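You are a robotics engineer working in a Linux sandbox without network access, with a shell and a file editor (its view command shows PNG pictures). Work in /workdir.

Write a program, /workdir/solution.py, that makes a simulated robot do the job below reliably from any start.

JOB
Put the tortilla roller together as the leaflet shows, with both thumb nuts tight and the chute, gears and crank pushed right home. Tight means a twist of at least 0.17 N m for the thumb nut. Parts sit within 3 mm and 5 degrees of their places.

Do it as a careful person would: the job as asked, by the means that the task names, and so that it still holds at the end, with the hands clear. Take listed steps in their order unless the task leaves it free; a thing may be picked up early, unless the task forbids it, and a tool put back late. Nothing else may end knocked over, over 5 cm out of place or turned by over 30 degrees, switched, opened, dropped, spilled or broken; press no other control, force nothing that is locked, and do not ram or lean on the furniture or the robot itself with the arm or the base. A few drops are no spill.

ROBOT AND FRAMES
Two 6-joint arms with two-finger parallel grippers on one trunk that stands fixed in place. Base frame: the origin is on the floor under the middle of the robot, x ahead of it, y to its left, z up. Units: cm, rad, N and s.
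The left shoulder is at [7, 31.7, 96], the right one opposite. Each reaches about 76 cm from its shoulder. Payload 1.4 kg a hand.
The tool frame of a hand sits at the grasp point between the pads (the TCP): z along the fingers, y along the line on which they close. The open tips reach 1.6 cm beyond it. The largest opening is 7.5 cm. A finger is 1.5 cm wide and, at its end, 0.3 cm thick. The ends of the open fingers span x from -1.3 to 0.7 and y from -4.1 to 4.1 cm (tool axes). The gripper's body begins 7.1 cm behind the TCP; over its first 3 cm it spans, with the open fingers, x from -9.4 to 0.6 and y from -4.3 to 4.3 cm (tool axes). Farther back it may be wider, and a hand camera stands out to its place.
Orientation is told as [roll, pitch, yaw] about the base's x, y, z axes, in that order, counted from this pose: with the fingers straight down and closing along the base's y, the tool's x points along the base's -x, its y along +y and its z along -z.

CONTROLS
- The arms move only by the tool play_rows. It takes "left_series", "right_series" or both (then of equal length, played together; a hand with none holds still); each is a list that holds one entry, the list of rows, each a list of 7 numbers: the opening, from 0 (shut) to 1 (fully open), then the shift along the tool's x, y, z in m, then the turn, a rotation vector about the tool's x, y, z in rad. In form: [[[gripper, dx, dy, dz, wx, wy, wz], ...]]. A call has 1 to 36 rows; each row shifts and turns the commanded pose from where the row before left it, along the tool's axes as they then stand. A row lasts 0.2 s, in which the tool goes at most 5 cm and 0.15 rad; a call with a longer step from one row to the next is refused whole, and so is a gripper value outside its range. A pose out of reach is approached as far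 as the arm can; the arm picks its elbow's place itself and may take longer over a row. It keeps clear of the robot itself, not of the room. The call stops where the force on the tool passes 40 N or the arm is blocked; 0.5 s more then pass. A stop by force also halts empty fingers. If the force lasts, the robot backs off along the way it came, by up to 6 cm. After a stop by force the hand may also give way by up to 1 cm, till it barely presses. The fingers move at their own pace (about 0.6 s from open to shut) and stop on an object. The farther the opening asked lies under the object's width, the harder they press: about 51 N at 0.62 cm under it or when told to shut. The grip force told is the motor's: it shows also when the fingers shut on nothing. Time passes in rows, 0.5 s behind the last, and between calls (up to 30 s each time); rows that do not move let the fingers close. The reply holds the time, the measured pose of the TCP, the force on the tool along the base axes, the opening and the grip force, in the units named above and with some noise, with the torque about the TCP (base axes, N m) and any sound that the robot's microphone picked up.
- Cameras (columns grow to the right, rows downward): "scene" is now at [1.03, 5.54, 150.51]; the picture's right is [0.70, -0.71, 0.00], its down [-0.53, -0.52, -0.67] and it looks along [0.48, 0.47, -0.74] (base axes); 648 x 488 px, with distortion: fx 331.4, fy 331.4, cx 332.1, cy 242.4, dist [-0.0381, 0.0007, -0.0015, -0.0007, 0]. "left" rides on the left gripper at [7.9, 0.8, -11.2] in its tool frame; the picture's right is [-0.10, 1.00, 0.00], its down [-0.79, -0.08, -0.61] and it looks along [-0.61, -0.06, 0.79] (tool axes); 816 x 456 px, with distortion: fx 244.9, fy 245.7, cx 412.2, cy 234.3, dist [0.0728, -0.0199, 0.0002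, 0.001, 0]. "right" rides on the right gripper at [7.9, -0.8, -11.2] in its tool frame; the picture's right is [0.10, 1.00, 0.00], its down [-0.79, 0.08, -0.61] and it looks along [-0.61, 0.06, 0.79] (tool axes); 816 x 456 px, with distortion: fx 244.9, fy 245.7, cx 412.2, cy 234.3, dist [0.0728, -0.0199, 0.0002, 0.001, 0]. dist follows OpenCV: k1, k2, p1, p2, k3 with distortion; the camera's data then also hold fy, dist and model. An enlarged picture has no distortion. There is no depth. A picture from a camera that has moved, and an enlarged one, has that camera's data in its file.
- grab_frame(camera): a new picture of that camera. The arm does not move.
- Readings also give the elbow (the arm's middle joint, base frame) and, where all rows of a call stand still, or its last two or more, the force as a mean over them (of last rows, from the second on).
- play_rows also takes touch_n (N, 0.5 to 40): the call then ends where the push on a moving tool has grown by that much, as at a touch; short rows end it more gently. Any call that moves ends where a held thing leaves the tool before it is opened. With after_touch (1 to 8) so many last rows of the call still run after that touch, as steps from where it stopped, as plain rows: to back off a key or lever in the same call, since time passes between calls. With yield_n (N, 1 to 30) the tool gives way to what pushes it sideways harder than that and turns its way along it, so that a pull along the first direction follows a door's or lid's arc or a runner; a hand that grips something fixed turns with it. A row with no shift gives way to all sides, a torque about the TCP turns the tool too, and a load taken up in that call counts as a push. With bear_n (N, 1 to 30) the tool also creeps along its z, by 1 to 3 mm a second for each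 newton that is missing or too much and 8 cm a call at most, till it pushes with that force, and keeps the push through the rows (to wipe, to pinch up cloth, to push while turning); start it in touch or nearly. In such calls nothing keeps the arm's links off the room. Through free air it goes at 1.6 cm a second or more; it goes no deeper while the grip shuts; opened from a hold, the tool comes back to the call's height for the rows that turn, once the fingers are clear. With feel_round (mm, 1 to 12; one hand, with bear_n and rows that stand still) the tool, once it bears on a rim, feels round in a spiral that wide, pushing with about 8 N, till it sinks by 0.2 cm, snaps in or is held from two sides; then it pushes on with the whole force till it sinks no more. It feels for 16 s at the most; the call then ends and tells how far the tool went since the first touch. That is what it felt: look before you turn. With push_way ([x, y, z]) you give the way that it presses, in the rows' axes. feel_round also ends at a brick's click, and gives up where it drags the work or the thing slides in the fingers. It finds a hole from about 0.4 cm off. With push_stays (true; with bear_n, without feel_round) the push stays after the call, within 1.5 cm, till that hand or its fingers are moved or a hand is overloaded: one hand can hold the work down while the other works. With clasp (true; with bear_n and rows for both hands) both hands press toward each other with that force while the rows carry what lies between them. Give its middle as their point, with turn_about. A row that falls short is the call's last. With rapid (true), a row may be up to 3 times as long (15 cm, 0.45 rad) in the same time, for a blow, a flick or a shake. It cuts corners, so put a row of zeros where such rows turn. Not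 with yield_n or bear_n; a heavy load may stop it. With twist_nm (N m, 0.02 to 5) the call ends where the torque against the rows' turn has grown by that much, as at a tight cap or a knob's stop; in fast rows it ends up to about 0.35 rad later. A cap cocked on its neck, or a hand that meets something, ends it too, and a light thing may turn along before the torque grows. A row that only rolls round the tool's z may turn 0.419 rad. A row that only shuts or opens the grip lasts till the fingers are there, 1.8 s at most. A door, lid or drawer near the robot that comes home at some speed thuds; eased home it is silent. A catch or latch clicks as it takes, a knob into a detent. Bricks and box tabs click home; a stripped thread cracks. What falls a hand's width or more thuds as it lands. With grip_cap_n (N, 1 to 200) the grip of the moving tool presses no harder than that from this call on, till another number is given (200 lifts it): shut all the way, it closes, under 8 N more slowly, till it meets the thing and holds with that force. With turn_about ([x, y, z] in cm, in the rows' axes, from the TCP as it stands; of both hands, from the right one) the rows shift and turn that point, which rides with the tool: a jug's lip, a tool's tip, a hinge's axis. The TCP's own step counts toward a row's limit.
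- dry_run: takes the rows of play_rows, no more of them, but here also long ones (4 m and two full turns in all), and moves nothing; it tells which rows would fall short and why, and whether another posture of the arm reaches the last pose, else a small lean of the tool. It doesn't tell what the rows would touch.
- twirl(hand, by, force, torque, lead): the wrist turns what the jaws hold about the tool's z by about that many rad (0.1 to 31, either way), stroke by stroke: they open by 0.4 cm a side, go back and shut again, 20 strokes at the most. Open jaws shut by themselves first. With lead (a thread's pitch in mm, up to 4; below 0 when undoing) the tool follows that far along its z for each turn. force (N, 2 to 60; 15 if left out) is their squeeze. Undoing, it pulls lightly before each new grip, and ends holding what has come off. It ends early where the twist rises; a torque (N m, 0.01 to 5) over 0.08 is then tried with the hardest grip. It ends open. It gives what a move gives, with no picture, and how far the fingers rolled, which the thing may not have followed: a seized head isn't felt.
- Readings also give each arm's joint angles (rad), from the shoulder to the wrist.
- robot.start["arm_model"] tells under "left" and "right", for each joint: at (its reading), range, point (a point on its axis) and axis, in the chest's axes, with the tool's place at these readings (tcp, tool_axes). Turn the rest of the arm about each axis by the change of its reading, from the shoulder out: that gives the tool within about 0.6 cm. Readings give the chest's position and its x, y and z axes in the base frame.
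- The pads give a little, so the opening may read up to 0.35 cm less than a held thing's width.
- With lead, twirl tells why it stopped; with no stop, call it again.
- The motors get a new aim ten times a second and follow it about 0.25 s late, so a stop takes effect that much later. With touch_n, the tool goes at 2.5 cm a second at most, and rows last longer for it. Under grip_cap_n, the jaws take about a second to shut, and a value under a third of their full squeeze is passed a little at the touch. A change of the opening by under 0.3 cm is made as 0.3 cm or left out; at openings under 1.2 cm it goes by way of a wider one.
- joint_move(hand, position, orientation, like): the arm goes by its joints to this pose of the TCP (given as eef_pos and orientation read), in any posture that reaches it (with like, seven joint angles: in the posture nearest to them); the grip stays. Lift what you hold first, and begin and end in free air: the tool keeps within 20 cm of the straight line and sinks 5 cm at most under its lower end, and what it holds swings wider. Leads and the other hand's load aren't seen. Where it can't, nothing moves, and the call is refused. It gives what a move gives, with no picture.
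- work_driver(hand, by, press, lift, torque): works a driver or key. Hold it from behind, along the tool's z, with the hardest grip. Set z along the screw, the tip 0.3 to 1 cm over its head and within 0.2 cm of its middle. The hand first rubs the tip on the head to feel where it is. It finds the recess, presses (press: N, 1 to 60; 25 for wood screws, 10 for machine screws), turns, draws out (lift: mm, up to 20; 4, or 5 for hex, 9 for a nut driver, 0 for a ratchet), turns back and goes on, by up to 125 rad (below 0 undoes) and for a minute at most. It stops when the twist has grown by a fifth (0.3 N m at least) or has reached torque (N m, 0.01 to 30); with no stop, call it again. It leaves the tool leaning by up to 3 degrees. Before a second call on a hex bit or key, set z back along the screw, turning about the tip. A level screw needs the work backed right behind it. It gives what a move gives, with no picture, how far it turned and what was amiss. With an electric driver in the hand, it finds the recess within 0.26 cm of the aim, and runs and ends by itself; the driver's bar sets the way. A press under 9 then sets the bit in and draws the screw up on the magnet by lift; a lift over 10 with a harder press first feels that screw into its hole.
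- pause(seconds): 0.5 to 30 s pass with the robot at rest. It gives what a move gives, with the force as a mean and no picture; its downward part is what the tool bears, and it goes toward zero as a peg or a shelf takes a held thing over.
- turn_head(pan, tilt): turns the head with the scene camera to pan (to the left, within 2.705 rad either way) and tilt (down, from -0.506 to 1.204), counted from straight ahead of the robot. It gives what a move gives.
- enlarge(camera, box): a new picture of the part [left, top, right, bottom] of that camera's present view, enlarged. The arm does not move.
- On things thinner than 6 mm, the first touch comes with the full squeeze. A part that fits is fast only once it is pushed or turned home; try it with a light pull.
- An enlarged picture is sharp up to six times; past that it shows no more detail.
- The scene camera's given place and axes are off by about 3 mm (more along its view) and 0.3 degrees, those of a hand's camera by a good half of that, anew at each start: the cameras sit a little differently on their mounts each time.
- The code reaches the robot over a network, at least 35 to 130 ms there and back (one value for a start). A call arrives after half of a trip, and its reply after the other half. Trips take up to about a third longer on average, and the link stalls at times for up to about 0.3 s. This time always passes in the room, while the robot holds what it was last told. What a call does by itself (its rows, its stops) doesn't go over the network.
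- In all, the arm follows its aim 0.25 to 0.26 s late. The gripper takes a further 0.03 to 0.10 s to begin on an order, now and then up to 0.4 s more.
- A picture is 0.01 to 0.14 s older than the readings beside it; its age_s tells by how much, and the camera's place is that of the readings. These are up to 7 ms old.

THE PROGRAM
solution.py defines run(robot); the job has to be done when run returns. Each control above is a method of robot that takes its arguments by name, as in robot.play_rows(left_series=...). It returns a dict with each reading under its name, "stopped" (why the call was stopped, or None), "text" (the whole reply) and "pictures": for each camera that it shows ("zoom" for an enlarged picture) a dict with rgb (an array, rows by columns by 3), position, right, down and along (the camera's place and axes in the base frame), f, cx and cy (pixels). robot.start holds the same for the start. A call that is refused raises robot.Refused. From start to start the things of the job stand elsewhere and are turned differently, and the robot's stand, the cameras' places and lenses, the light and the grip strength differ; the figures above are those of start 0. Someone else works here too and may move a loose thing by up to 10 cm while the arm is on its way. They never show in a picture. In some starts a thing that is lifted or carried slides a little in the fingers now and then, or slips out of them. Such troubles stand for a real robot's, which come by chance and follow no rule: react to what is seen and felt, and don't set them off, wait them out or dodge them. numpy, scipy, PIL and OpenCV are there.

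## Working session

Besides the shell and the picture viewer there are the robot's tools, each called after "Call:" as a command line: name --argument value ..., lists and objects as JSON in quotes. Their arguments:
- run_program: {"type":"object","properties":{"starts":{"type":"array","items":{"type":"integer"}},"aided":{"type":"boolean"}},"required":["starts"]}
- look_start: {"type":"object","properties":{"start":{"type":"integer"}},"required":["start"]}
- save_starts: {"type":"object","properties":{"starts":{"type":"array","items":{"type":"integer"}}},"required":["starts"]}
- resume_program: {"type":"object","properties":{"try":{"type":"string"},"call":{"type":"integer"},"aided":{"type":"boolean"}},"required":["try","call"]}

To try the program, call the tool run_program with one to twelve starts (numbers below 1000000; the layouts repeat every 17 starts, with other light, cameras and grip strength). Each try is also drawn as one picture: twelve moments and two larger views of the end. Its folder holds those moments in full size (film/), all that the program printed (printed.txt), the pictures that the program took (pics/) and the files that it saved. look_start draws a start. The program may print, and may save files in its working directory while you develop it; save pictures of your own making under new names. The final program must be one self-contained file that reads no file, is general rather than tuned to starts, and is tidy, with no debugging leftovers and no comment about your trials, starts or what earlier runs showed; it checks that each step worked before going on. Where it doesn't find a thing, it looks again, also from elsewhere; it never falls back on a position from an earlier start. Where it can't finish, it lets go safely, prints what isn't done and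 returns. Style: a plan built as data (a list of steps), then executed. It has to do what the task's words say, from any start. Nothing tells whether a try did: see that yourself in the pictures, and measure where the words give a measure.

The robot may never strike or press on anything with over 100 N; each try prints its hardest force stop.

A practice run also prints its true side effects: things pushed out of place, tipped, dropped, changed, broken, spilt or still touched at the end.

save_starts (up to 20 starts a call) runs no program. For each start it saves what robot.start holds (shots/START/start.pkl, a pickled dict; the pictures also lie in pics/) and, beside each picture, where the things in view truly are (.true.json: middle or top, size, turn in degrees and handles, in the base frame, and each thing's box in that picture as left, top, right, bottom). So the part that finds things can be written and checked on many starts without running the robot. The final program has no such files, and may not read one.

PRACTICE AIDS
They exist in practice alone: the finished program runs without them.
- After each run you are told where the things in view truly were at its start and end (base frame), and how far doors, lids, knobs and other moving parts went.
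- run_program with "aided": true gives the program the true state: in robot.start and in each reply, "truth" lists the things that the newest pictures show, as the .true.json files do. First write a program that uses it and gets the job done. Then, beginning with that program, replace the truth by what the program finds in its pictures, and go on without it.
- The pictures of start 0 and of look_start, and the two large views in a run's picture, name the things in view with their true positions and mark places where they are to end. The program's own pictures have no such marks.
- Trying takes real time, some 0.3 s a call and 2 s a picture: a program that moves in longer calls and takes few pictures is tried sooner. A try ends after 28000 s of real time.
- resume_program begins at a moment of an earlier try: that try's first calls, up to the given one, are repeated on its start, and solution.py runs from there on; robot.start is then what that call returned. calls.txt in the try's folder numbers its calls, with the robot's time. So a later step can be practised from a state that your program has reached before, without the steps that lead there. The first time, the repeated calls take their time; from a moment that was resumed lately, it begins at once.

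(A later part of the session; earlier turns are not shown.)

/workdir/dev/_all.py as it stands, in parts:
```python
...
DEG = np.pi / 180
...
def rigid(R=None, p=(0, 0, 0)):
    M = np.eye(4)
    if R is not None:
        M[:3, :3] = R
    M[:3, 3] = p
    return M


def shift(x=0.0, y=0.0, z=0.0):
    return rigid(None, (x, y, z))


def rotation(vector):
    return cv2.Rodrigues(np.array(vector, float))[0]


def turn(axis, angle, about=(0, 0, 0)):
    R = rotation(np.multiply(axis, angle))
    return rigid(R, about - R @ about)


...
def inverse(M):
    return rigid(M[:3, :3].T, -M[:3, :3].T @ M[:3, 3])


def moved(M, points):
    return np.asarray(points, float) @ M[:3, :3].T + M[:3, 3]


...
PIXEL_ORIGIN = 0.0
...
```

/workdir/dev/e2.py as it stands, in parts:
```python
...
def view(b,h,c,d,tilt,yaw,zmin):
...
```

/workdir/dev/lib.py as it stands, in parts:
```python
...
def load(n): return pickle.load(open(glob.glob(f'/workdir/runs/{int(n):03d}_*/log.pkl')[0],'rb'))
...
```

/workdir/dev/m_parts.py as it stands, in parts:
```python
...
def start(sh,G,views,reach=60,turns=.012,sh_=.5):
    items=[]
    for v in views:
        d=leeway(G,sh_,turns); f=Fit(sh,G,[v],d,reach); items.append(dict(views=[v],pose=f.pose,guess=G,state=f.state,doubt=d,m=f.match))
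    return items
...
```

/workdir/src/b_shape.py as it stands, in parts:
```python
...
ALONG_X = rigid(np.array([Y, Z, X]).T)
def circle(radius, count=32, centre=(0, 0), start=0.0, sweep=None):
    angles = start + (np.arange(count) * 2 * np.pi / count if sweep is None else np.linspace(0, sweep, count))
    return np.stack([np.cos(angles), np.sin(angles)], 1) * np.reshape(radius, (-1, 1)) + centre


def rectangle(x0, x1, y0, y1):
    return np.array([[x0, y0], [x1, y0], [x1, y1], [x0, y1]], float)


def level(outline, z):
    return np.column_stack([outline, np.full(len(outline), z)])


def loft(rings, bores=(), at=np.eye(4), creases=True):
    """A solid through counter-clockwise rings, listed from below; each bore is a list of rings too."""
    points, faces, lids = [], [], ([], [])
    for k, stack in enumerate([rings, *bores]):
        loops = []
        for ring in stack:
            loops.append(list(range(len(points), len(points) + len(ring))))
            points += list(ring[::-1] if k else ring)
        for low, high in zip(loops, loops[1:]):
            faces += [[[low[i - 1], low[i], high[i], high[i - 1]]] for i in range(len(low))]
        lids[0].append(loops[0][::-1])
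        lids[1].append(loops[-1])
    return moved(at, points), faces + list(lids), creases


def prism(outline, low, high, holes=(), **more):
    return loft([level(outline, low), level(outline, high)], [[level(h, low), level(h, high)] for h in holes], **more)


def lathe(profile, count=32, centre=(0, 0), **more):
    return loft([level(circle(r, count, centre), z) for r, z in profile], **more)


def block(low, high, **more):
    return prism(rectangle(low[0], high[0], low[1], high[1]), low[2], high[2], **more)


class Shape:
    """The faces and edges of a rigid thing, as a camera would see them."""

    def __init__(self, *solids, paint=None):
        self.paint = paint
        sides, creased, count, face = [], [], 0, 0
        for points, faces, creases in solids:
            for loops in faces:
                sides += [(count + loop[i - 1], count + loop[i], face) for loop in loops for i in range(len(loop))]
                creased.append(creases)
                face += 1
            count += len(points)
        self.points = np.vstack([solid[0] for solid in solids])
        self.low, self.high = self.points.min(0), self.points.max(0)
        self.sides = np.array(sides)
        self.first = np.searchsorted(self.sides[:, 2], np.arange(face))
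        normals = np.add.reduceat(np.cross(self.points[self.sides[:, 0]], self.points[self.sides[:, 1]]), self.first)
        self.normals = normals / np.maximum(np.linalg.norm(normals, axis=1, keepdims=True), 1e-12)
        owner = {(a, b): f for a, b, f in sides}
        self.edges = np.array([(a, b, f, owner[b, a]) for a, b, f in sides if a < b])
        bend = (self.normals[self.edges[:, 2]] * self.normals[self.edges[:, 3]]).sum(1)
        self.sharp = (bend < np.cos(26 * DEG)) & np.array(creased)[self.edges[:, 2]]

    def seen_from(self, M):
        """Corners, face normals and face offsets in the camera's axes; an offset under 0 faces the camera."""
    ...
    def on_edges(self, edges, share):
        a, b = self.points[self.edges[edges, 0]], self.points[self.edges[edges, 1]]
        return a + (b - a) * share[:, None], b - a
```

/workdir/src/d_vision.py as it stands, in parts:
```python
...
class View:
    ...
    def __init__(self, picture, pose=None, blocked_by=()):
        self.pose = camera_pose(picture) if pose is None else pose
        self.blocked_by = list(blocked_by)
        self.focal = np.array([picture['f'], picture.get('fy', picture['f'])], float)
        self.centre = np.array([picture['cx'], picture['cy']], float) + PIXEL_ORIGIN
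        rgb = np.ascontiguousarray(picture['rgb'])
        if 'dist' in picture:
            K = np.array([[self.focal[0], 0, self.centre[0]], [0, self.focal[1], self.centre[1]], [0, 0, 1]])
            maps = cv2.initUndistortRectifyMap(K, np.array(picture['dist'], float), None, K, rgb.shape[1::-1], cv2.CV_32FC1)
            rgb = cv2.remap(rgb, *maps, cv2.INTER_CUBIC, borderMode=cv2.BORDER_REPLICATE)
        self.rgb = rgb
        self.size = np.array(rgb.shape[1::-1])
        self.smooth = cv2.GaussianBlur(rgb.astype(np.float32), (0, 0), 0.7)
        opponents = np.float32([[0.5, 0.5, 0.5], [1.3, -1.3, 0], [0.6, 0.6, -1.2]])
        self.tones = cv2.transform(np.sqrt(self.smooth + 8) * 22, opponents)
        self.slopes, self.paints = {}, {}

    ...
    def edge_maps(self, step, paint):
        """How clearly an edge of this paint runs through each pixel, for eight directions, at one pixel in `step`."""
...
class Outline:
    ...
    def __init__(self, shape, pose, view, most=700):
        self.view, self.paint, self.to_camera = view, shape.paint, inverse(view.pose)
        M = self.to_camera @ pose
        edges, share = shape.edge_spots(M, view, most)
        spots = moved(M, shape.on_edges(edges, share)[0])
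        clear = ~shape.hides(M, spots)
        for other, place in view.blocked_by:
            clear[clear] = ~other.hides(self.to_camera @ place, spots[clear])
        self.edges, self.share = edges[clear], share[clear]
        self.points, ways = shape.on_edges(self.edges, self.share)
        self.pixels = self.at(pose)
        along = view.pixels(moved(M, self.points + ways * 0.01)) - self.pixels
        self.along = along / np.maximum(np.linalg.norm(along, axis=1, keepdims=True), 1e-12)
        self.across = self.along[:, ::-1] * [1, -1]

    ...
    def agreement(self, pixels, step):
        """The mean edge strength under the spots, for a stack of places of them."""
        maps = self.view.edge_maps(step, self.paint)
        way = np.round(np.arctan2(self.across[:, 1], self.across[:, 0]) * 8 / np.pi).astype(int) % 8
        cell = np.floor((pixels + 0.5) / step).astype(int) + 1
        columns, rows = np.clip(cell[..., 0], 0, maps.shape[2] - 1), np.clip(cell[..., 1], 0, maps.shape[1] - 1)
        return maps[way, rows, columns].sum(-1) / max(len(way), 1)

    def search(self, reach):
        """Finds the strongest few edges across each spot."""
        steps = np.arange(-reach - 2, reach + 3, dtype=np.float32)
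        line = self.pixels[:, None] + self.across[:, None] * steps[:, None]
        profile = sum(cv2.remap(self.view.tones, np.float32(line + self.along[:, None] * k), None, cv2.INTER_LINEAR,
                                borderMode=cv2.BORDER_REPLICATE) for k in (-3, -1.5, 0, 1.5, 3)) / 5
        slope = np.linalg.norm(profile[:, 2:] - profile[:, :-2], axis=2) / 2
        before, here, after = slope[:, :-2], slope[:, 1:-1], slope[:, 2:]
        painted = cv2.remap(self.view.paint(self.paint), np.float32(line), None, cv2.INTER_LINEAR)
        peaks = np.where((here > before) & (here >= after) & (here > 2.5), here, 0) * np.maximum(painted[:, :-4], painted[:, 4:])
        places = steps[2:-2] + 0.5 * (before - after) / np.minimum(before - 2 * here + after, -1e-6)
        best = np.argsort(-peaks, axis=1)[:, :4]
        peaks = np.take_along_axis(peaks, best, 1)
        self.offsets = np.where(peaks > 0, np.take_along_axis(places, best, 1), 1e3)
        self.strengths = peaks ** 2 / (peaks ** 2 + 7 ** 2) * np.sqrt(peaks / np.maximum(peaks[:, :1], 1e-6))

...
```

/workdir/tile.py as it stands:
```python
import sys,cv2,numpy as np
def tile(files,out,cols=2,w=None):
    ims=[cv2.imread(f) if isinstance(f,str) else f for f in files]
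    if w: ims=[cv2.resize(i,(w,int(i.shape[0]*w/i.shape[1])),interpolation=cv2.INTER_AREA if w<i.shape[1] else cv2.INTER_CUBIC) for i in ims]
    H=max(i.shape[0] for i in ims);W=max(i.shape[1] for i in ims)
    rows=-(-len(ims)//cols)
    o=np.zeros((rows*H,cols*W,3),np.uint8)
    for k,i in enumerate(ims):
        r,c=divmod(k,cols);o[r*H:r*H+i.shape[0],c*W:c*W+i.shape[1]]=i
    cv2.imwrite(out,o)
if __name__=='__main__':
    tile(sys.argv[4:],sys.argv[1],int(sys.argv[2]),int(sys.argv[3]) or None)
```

View /workdir/pics/v.png

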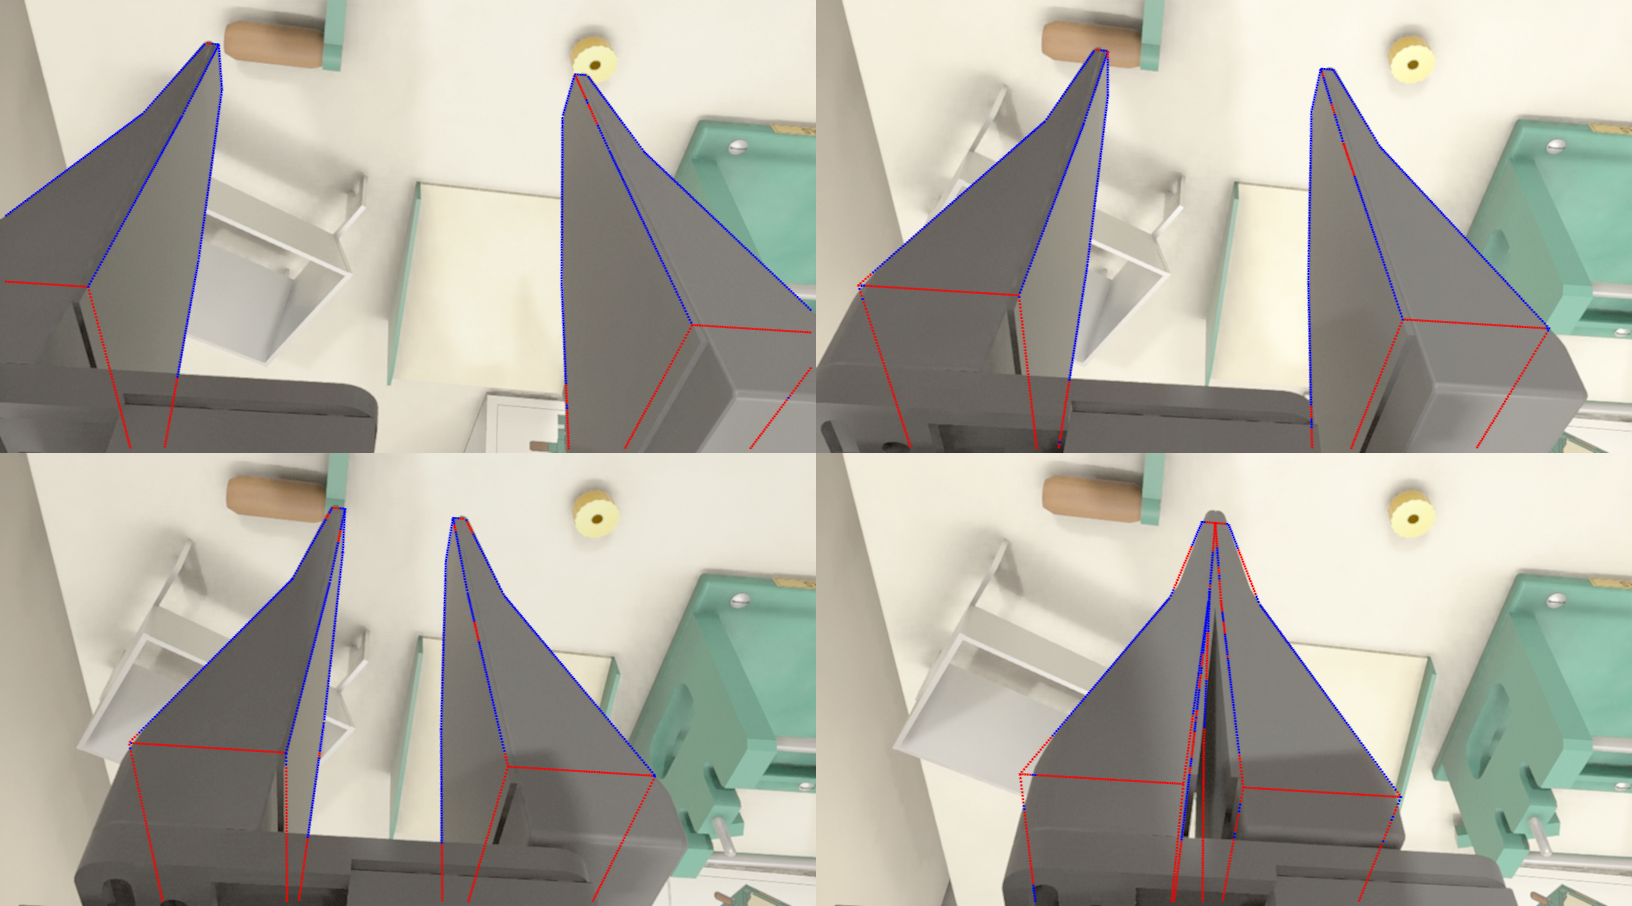

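```bash
cd /workdir && python - <<'E'
import pickle,re
print({k:round(float(v),2) for k,v in pickle.load(open('dev/FP2.pkl','rb')).items()})
s=open('src/b_shape.py').read()
s=s.replace("def loft(rings, bores=(), at=np.eye(4), creases=True):","def loft(rings, bores=(), at=np.eye(4), creases=True, paint=None):")
s=s.replace("return moved(at, points), faces + list(lids), creases","return moved(at, points), faces + list(lids), creases, paint")
s=s.replace('''        self.paint = paint
        sides, creased, count, face = [], [], 0, 0
        for points, faces, creases in solids:
''','''        self.paints = tuple(dict.fromkeys(solid[3] or paint for solid in solids))
        sides, creased, painted, count, face = [], [], [], 0, 0
        for points, faces, creases, own_paint in solids:
''')
s=s.replace('''                creased.append(creases)
''','''                creased.append(creases)
                painted.append(self.paints.index(own_paint or paint))
''')
s=s.replace('''np.array(creased)[self.edges[:, 2]]
''','''np.array(creased)[self.edges[:, 2]]
        self.painted = np.array(painted)[self.edges[:, 2]]
''')
s=s.replace("def __init__(self, *solids, paint=None):","def __init__(self, *solids, paint='any'):")
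s+='''

# ---------------------------------------------------------------- solids to keep clear of

def box(low, high, at=np.eye(4)):
    low, high = np.array(low, float), np.array(high, float)
    return at @ shift(*(low + high) / 2), (high - low) / 2, False


def rod(radius, low, high, centre=(0, 0), at=np.eye(4)):
    return at @ shift(*centre, (low + high) / 2), np.array([radius, radius, (high - low) / 2]), True


def placed(solids, pose):
    return [(pose @ M, half, is_round) for M, half, is_round in solids]


def skin(solids, step=1.2):
    """Points all over the surface of the solids."""
    points = []
    for M, half, is_round in solids:
        marks = [np.linspace(-h, h, int(2 * h / step) + 2) for h in half]
        if is_round:
            ring = circle(half[0], 4 * int(half[0] / step + 2))
            own = np.vstack([level(ring, z) for z in marks[2]])
        else:
            own = np.stack(np.meshgrid(*marks), -1).reshape(-1, 3)
            own = own[(np.abs(own) > half - 1e-6).any(1)]
        points.append(moved(M, own))
    return np.vstack(points)


class Obstacles:
    def __init__(self, solids):
        poses = np.array([solid[0] for solid in solids])
        self.axes, self.centres = poses[:, :3, :3], poses[:, :3, 3]
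        self.halves = np.array([solid[1] for solid in solids])
        self.round = np.array([solid[2] for solid in solids])
        self.spans = np.einsum('mij,mj->mi', np.abs(self.axes), self.halves)

    def distance(self, points, far=8.0):
        """How far each point lies from the nearest solid (below 0: inside), up to `far`."""
        flat = np.ascontiguousarray(points.reshape(-1, 3).T)
        least = np.full(flat.shape[1], far)
        low, high = flat.min(1) - far, flat.max(1) + far
        for k in np.flatnonzero(((self.centres + self.spans > low) & (self.centres - self.spans < high)).all(1)):
            own = np.abs(self.axes[k].T @ flat - (self.centres[k] @ self.axes[k])[:, None])
            if self.round[k]:
                own[0], own[1] = np.hypot(own[0], own[1]), 0
            own -= self.halves[k][:, None]
            least = np.minimum(least, np.sqrt((np.maximum(own, 0) ** 2).sum(0)) + np.minimum(own.max(0), 0))
        return least.reshape(points.shape[:-1])
'''
open('src/b_shape.py','w').write(s)
s=open('src/d_vision.py').read()
s=s.replace(" + PIXEL_ORIGIN","")
s=s.replace("self.view, self.paint, self.to_camera = view, shape.paint, inverse(view.pose)","self.view, self.paints, self.to_camera = view, shape.paints, inverse(view.pose)")
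s=s.replace("        self.points, ways = shape.on_edges(self.edges, self.share)\n","        self.painted = shape.painted[self.edges]\n        self.points, ways = shape.on_edges(self.edges, self.share)\n")
s=s.replace('''        maps = self.view.edge_maps(step, self.paint)
''','')
s=s.replace('''        columns, rows = np.clip(cell[..., 0], 0, maps.shape[2] - 1), np.clip(cell[..., 1], 0, maps.shape[1] - 1)
        return maps[way, rows, columns].sum(-1) / max(len(way), 1)
''','''        total = 0
        for k, paint in enumerate(self.paints):
            maps, own = self.view.edge_maps(step, paint), self.painted == k
            columns, rows = np.clip(cell[..., own, 0], 0, maps.shape[2] - 1), np.clip(cell[..., own, 1], 0, maps.shape[1] - 1)
            total = total + maps[way[own], rows, columns].sum(-1)
        return total / max(len(way), 1)
''')
s=s.replace('''        painted = cv2.remap(self.view.paint(self.paint), np.float32(line), None, cv2.INTER_LINEAR)
''','''        painted = np.choose(self.painted[:, None], [cv2.remap(self.view.paint(name), np.float32(line), None, cv2.INTER_LINEAR)
                                                    for name in self.paints])
''')
open('src/d_vision.py','w').write(s)
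E
cat > src/c_models.py <<'E'


# ---------------------------------------------------------------- the machine and its parts
# The machine's axes: origin on the table between the studs, x to the crank's side, y to the back, z up.

TABLE = 74.0
BASE_TOP, AXLE_HEIGHT, WALL_TOP, STUD_TOP = 1.27, 9.56, 11.3, 13.5
STUD_X, AXLE_Y, ROD_Y = 7.7, 2.1, 5.42
FINGER_END = 1.55


def mirrored(half):
    half = np.array(half, float)
    return np.vstack([half, half[::-1] * [-1, 1]])


def spins(axis, count):
    return [turn(axis, 2 * np.pi * k / count) for k in range(count)]


def frame_shape():
    wall = mirrored([(7.19, BASE_TOP), (6.41, 10.86), (6.0, WALL_TOP), (AXLE_Y + 0.79, WALL_TOP), (AXLE_Y + 0.635, 10.9),
                     *circle(0.635, 9, (AXLE_Y, 9.59), 0, -np.pi), (AXLE_Y - 0.635, 10.9), (AXLE_Y - 0.79, WALL_TOP)])
    window = np.vstack([circle(1.63, 9, (k * 2.12, 4.66), -k * np.pi / 2, np.pi) for k in (1, -1)])
    bends = [(8.21, 9.2), (-8.21, 9.2), (-8.21, -9.2), (8.21, -9.2)]
    rings = [level(np.vstack([circle(radius, 4, centre, k * np.pi / 2, np.pi / 2) for k, centre in enumerate(bends)]), z)
             for radius, z in ((0.19, 0.08), (0.27, 0.27), (0.27, 1.0), (0.19, 1.19), (0.02, BASE_TOP))]
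    solids = [loft(rings, creases=False), block((-6.9, 6.15, BASE_TOP), (6.9, 6.75, 2.5))]
    for k in (-1, 1):
        solids += [prism(wall, k * STUD_X - 0.8, k * STUD_X + 0.8, [window], at=ALONG_X),
                   lathe([(0.4, -6.9), (0.4, 6.9)], 16, (k * ROD_Y, 10.1), at=ALONG_X, paint='any'),
                   lathe([(0.3, WALL_TOP), (0.3, 13.35), (0.2, STUD_TOP)], 16, (k * STUD_X, 0), creases=False, paint='any')]
        solids += [lathe([(0.54, BASE_TOP), (0.38, 1.47)], 16, (k * 6.0, y), creases=False) for y in (-8.45, 8.45)]
    return Shape(*solids, paint='green')


def frame_solids():
    solids = [box((-8.5, -9.5, 0), (8.5, 9.5, BASE_TOP)), box((-6.9, 6.15, 0), (6.9, 6.75, 2.5))]
    for k in (-1, 1):
        x = k * STUD_X
        solids += [box((x - 0.8, -7.19, 0), (x + 0.8, 7.19, 5)), box((x - 0.8, -6.9, 5), (x + 0.8, 6.9, 8.9)),
                   box((x - 0.8, -6.55, 8.9), (x + 0.8, 6.55, WALL_TOP)),
                   rod(0.4, -6.9, 6.9, (k * ROD_Y, 10.1), ALONG_X), rod(0.3, WALL_TOP, STUD_TOP, (x, 0))]
    return solids


def grips(point, closing, approach, width, depths, tilts=range(-70, 71, 10), cost=0.0):
    """Ways to pinch a point: (the tool's pose, the width held, how poor a hold it is)."""
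    found = []
    for depth in depths:
        for tilt in tilts:
            z = rotation(np.multiply(closing, tilt * DEG)) @ approach
            for y in (np.array(closing, float), np.negative(closing)):
                pose = rigid(np.array([np.cross(y, z), y, z]).T, point) @ shift(0.35 * depth - 0.06, 0, depth - FINGER_END)
                found.append((pose, width, cost + 0.5 * (max(depths) - depth)))
    return found


def all_round(ways, turns):
    return [(M @ pose, width, cost) for M in turns for pose, width, cost in ways]


class Kind:
    """A kind of part: its looks, its bulk, how it can be held and can lie, and which turns leave it the same."""

    def __init__(self, name, shape, solids, ways, rests, alike=(np.eye(4),), axle=None):
        self.name, self.shape, self.solids, self.alike, self.axle = name, shape, solids, list(alike), axle
        self.skin = skin(solids)
        self.middle = (shape.low + shape.high) / 2
        self.grips, self.widths, self.costs = (np.array(column) for column in zip(*ways))
        self.rests = [shift(z=-moved(M, self.skin)[:, 2].min()) @ M @ shift(*-self.middle * [1, 1, 0]) for M in rests]


FULL_TURN = range(0, 360, 10)
UPRIGHT = np.eye(4)


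def chute():
    wall = np.array([(-7.25, 0), (7.25, 0), (7.25, 5.8), (5.25, 5.8), (-7.25, 1.8)])
    slide = np.array([(-7.25, 0), (7.25, 5.0), (7.25, 5.3), (-7.25, 0.3)])
    shape = Shape(prism(wall, 6.4, 6.7, at=ALONG_X), prism(wall, -6.7, -6.4, at=ALONG_X),
                  prism(slide, -6.4, 6.4, at=ALONG_X, paint='any'), paint='green')
    slope = shift(0, -7.25, 0) @ turn(X, np.arctan2(5, 14.5))
    solids, ways = [box((-6.4, 0.1, 0), (6.4, 15.3, 0.28), slope)], []
    for x in (-6.55, 6.55):
        solids += [box((x - 0.15, 0.55, 0), (x + 0.15, 13.7, 1.6), slope), box((x - 0.15, -7.25, 0), (x + 0.15, 0, 1.8)),
                   box((x - 0.15, -1, 0), (x + 0.15, 7.25, 3.8)), box((x - 0.15, 5.25, 3.8), (x + 0.15, 7.25, 5.8))]
        for y in (-4, -2.5, -1):
            ways += grips((x, y, 3.55 + 0.33 * y), X, -Z, 0.3, (0.55, 0.3), cost=-0.1 * y)
    return Kind('chute', shape, solids, ways, [UPRIGHT])


def roller(name, right_end, square_right):
    square = rectangle(-0.425, 0.425, -0.425, 0.425)
    solids = [lathe([(1.87, -6.7), (2.0, -6.57), (2.0, 6.57), (1.87, 6.7)], 48, at=ALONG_X),
              lathe([(0.6, -8.6), (0.6, -6.7)], 24, at=ALONG_X), prism(square, -10.6, -8.6, at=ALONG_X),
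              lathe([(0.6, 6.7), (0.6, 8.65 if square_right else right_end)], 24, at=ALONG_X)]
    if square_right:
        solids.append(prism(square, 8.65, right_end, at=ALONG_X))
    bulk = [rod(2.0, -6.7, 6.7, at=ALONG_X), rod(0.55, -10.6, right_end, at=ALONG_X)]
    ways = all_round(grips((0, 0, 0), Y, -Z, 4.0, (1.0, 0.6), range(-50, 51, 10)), spins(X, 36))
    return Kind(name, Shape(*solids), bulk, ways, [UPRIGHT], spins(X, 36), X)


def bar():
    pegs = [((-0.8, y - 0.6, 0), (0.8, y + 0.6, 1)) for y in (-AXLE_Y, AXLE_Y)]
    shape = Shape(prism(rectangle(-0.9, 0.9, -4, 4), 1, 2, [circle(0.34, 20)]),
                  *[block(*peg, paint='brass') for peg in pegs], paint='green')
    solids = [box((-0.9, -4, 1), (0.9, 4, 2))] + [box(*peg) for peg in pegs]
    ways = [way for y in (-1.5, 1.5) for way in grips((0, y, 1.55), X, -Z, 1.8, (0.5, 0.3, 0.1), FULL_TURN)]
    ways += all_round(grips((0, 0, 1.5), Z, X, 1.0, (0.6,), cost=1), spins(Z, 2))
    return Kind('bar', shape, solids, ways, [UPRIGHT, turn(Y, np.pi / 2), turn(Y, np.pi)], spins(Z, 2))


def nut():
    shape = Shape(prism(circle(1.13), 0.45, 1.6, [circle(0.315, 16)]), lathe([(0.82, 0), (0.82, 0.45)]), paint='brass')
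    ways = all_round(grips((0, 0, 1.05), Y, -Z, 2.3, (0.6, 0.4), range(-175, 180, 5)), spins(Z, 24)[:12])
    return Kind('nut', shape, [rod(1.15, 0, 1.6)], ways, [UPRIGHT, turn(X, np.pi), turn(X, np.pi / 2)], spins(Z, 24), Z)


def gear():
    angles = (np.arange(28)[:, None] + 0.14 + np.array([-0.37, -0.14, 0.14, 0.37])).ravel() * 2 * np.pi / 28
    teeth = np.stack([np.cos(angles), np.sin(angles)], 1) * np.tile([1.94, 2.24, 2.24, 1.94], 28)[:, None]
    shape = Shape(prism(teeth, -0.8, 0.8, [rectangle(-0.46, 0.46, -0.46, 0.46)], at=ALONG_X), paint='brass')
    ways = grips((0, 0, 1.4), X, -Z, 1.6, (0.6,), (0,)) + grips((0, 0, 0), Y, -Z, 4.0, (0.6,), range(-90, 91, 10), 3)
    alike = [M @ flip for M in spins(X, 4) for flip in spins(Z, 2)]
    return Kind('gear', shape, [rod(2.0, -0.8, 0.8, at=ALONG_X)], all_round(ways, spins(X, 48)),
                [UPRIGHT, turn(Y, np.pi / 2)], alike, X)


def crank():
    end = (0, -6.6)
    shape = Shape(prism(circle(1.09), 0, 2.2, [rectangle(-0.455, 0.455, -0.455, 0.455)], at=ALONG_X),
                  block((0.2, -0.69, -5.75), (1.2, 0.69, -0.85)), lathe([(1.07, 0.2), (1.07, 1.2)], 32, end, at=ALONG_X),
                  lathe([(0.9, 1.2), (1.09, 1.8), (1.09, 6.0), (0.78, 6.6)], 32, end, at=ALONG_X, paint='brass'), paint='green')
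    solids = [rod(1.1, 0, 2.2, at=ALONG_X), box((0.2, -0.7, -6.6), (1.2, 0.7, 0)), rod(1.1, 0.2, 6.6, end, ALONG_X)]
    ways = grips((0.7, 0, -2.4), X, Y, 1.0, (0.8,), FULL_TURN) + grips((0.7, 0, -3.4), X, Y, 1.0, (0.8,), FULL_TURN, 0.2)
    return Kind('crank', shape, solids, ways, [turn(X, np.pi / 2), turn(X, -np.pi / 2)])


def hopper():
    plate = mirrored([(4.3, 2.5), (4.3, 0), (4.92, 0), (4.92, 1.2), (5.88, 1.2), (5.88, 0), (6.4, 0), (6.4, 3), (3.04, 3), (5.35, 7.8)])
    wall = np.array([(2.48, 2.5), (2.8, 2.5), (5.35, 7.8), (5.03, 7.8)])
    lean = shift(0, 2.64, 2.5) @ turn(X, -np.arctan2(2.55, 5.3))
    shape = Shape(*[solid for M in spins(Z, 2) for solid in (prism(plate, 6.1, 6.4, at=M @ ALONG_X), prism(wall, -6.1, 6.1, at=M @ ALONG_X))])
    half = [box((-6.4, -0.15, 0), (6.4, 0.15, 5.9), lean), box((6.1, -4, 2.5), (6.4, 4, 5.5)), box((6.1, -5, 5.5), (6.4, 5, 7.8)),
            box((6.1, -6.4, 0), (6.4, -4.3, 3)), box((6.1, 4.3, 0), (6.4, 6.4, 3))]
    ways = all_round(grips((0, 0, 4.9), Y, -Z, 0.3, (1.0,), range(-60, 61, 10)), [lean]) + grips((6.25, 0, 6.8), X, -Z, 0.3, (1.0,), cost=0.3)
    return Kind('hopper', shape, [solid for M in spins(Z, 2) for solid in placed(half, M)], all_round(ways, spins(Z, 2)),
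                [UPRIGHT], spins(Z, 2))


FRAME, FRAME_SOLIDS = frame_shape(), frame_solids()
CHUTE, BAR, NUT, GEAR, CRANK, HOPPER = chute(), bar(), nut(), gear(), crank(), hopper()
PLAIN, FORMING = roller('plain roller', 10.0, False), roller('forming roller', 11.0, True)


# ---------------------------------------------------------------- the hand, in the tool's axes

FINGER = np.array([(-6.5, -7.6, 0.45, 2.5), (-5.0, -6.3, 0.39, 2.1), (-1.1, -3.05, 0.11, 0.67), (FINGER_END, -0.5, 0.0, 0.27)])
FINGER_EDGE = 0.6


def hand_shape(opening, with_body=True):
    """FINGER's rows give, from base to tip: z, the x of the sloping edge, the set-back of the pad and the thickness."""
    fingers = [loft([level(rectangle(x, FINGER_EDGE, *sorted(k * (opening / 2 + back + np.array([0, thick])))), z)
                     for z, x, back, thick in FINGER[0 if with_body else 1:]]) for k in (-1, 1)]
    return Shape(*fingers, *[block((-9.4, -6.5, -9.5), (0.7, 6.5, -6.5))] * with_body)


def hand_balls(opening):
    """Balls (x, y, z, radius) that fill the hand."""
    balls = []
    for z in (1.42, 0.95, 0.35, -0.35, -1.1, -2.0, -3.0, -4.2, -5.5, -6.7):
        x, back, thick = (np.interp(z, FINGER[:, 0], FINGER[:, k]) for k in (1, 2, 3))
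        radius = thick / 2
        across = np.linspace(x + radius, FINGER_EDGE - radius, int((FINGER_EDGE - x) / (0.45 + 1.2 * radius)) + 1)
        balls += [(u, k * (opening / 2 + back + radius), z, radius) for u in across for k in (-1, 1)]
    balls += [(x, y, -8.3, 1.5) for x in (-8.2, -5.7, -3.1, -0.6) for y in (-3.2, -1.1, 1.1, 3.2)]
    balls += [(-4.44, 0, -12, 3.2), (-4.44, 0, -15, 3.2), (-8.2, 0, -10.5, 2.0), (8.5, 0, -12.2, 2.3)]
    return np.array(balls + [(x, 0, -12.6, 1.2) for x in (0, 2, 4, 6)])
E
cd dev; python - <<'E'
import time;t=time.time()
from lib import *
print(time.time()-t,[(k.name,len(k.grips),len(k.skin)) for k in (CHUTE,PLAIN,BAR,NUT,GEAR,CRANK,HOPPER)],len(hand_balls(3)))
st=pickle.load(open('/workdir/shots/1/start.pkl','rb')); print(st.keys()); print({k:v for k,v in st['pictures']['left'].items() if k!='rgb'}); print(st['left_joint angles'],st['left_eef_pos'],st['left_orientation']); print(st['arm_model']['left'])
E
```

```text
{'xi': 6.91, 'xo': 8.5, 'H': 11.28, 'ty': 6.01, 'cy': 6.41, 'cz': 10.86, 'by': 7.19, 'bt': 1.27, 'sy': 2.11, 'sw': 0.64, 'mw': 0.79, 'mz': 10.91, 'sb': 9.59, 'wy': 2.12, 'wz': 4.66, 'wr': 1.63, 'ry': 5.42, 'rz': 10.09, 'rr': 0.4, 'st': 13.51, 'sr': 0.24, 'sc': 0.15, 'sz': 13.3, 'bx': 8.47, 'bf': -9.42, 'bb': 9.5, 'rd': 0.27, 'l0': 6.15, 'l1': 6.17, 'lz': 2.51, 'lx': 6.9, 'scx': 6.01, 'scf': -8.38, 'scb': 8.51, 'scr': 0.54}
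0.49420690536499023 [('chute', 360, 772), ('plain roller', 1584, 308), ('bar', 492, 84), ('nut', 3408, 24), ('gear', 1920, 36), ('crank', 144, 122), ('hopper', 112, 632)] 110
dict_keys(['stopped', 'text', 'time', 'left_eef_pos', 'left_orientation', 'left_wrist_force', 'left_wrist_torque', 'left_opening', 'left_gripper_force', 'left_joint angles', 'left_elbow', 'right_eef_pos', 'right_orientation', 'right_wrist_force', 'right_wrist_torque', 'right_opening', 'right_gripper_force', 'right_joint angles', 'right_elbow', 'chest position', 'chest axes', 'head pan, tilt', 'pictures', 'arm_model'])
{'position': array([ 21.55,  16.44, 112.94]), 'right': array([ 0.102,  0.995, -0.008]), 'down': array([ 0.79 , -0.076,  0.608]), 'along': array([ 0.605, -0.068, -0.794]), 'f': 244.9, 'cx': 412.2, 'cy': 234.3, 'fy': 245.7, 'dist': array([ 0.073, -0.02 ,  0.   ,  0.001,  0.   ]), 'model': 'radial', 'age_s': 0.022}
[0.476, 0.171, 0.0, 1.492, 1.478, 1.56, 0.473] [29.45, 15.51, 101.74] [-0.009, 0.005, -0.003]
{'at': [0.47595, 0.17017, 0.0, 1.49261, 1.47917, 1.5612, 0.47229], 'range': [[-2.58309, 3.01942], [-1.53589, 2.05949], [0.0, 0.0], [0.03491, 3.05433], [-1.53589, 1.53589], [0.03491, 3.10669], [-2.05949, 2.05949]], 'point': [[6.0, 30.0, -4.09], [7.78, 29.08, 0.0], [7.78, 29.08, 0.0], [11.75, 27.03, 26.02], [33.93, 15.6, 29.74], [37.44, 13.79, 22.34], [33.91, 15.57, 18.81]], 'axis': [[0.0, 0.0, -1.0], [0.4583, 0.8888, 0.0], [0.0, 0.0, 0.0], [0.4583, 0.8888, 0.0], [0.4583, 0.8888, 0.0], [0.8888, -0.4583, -0.0004], [0.0048, 0.0084, 1.0]], 'slides': [False, False, False, False, False, False, False], 'tcp': [29.45, 15.48, 5.73], 'tool_axes': [[-1.0, 0.0037, 0.0047], [0.0036, 1.0, -0.0084], [-0.0048, -0.0084, -1.0]]}
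```

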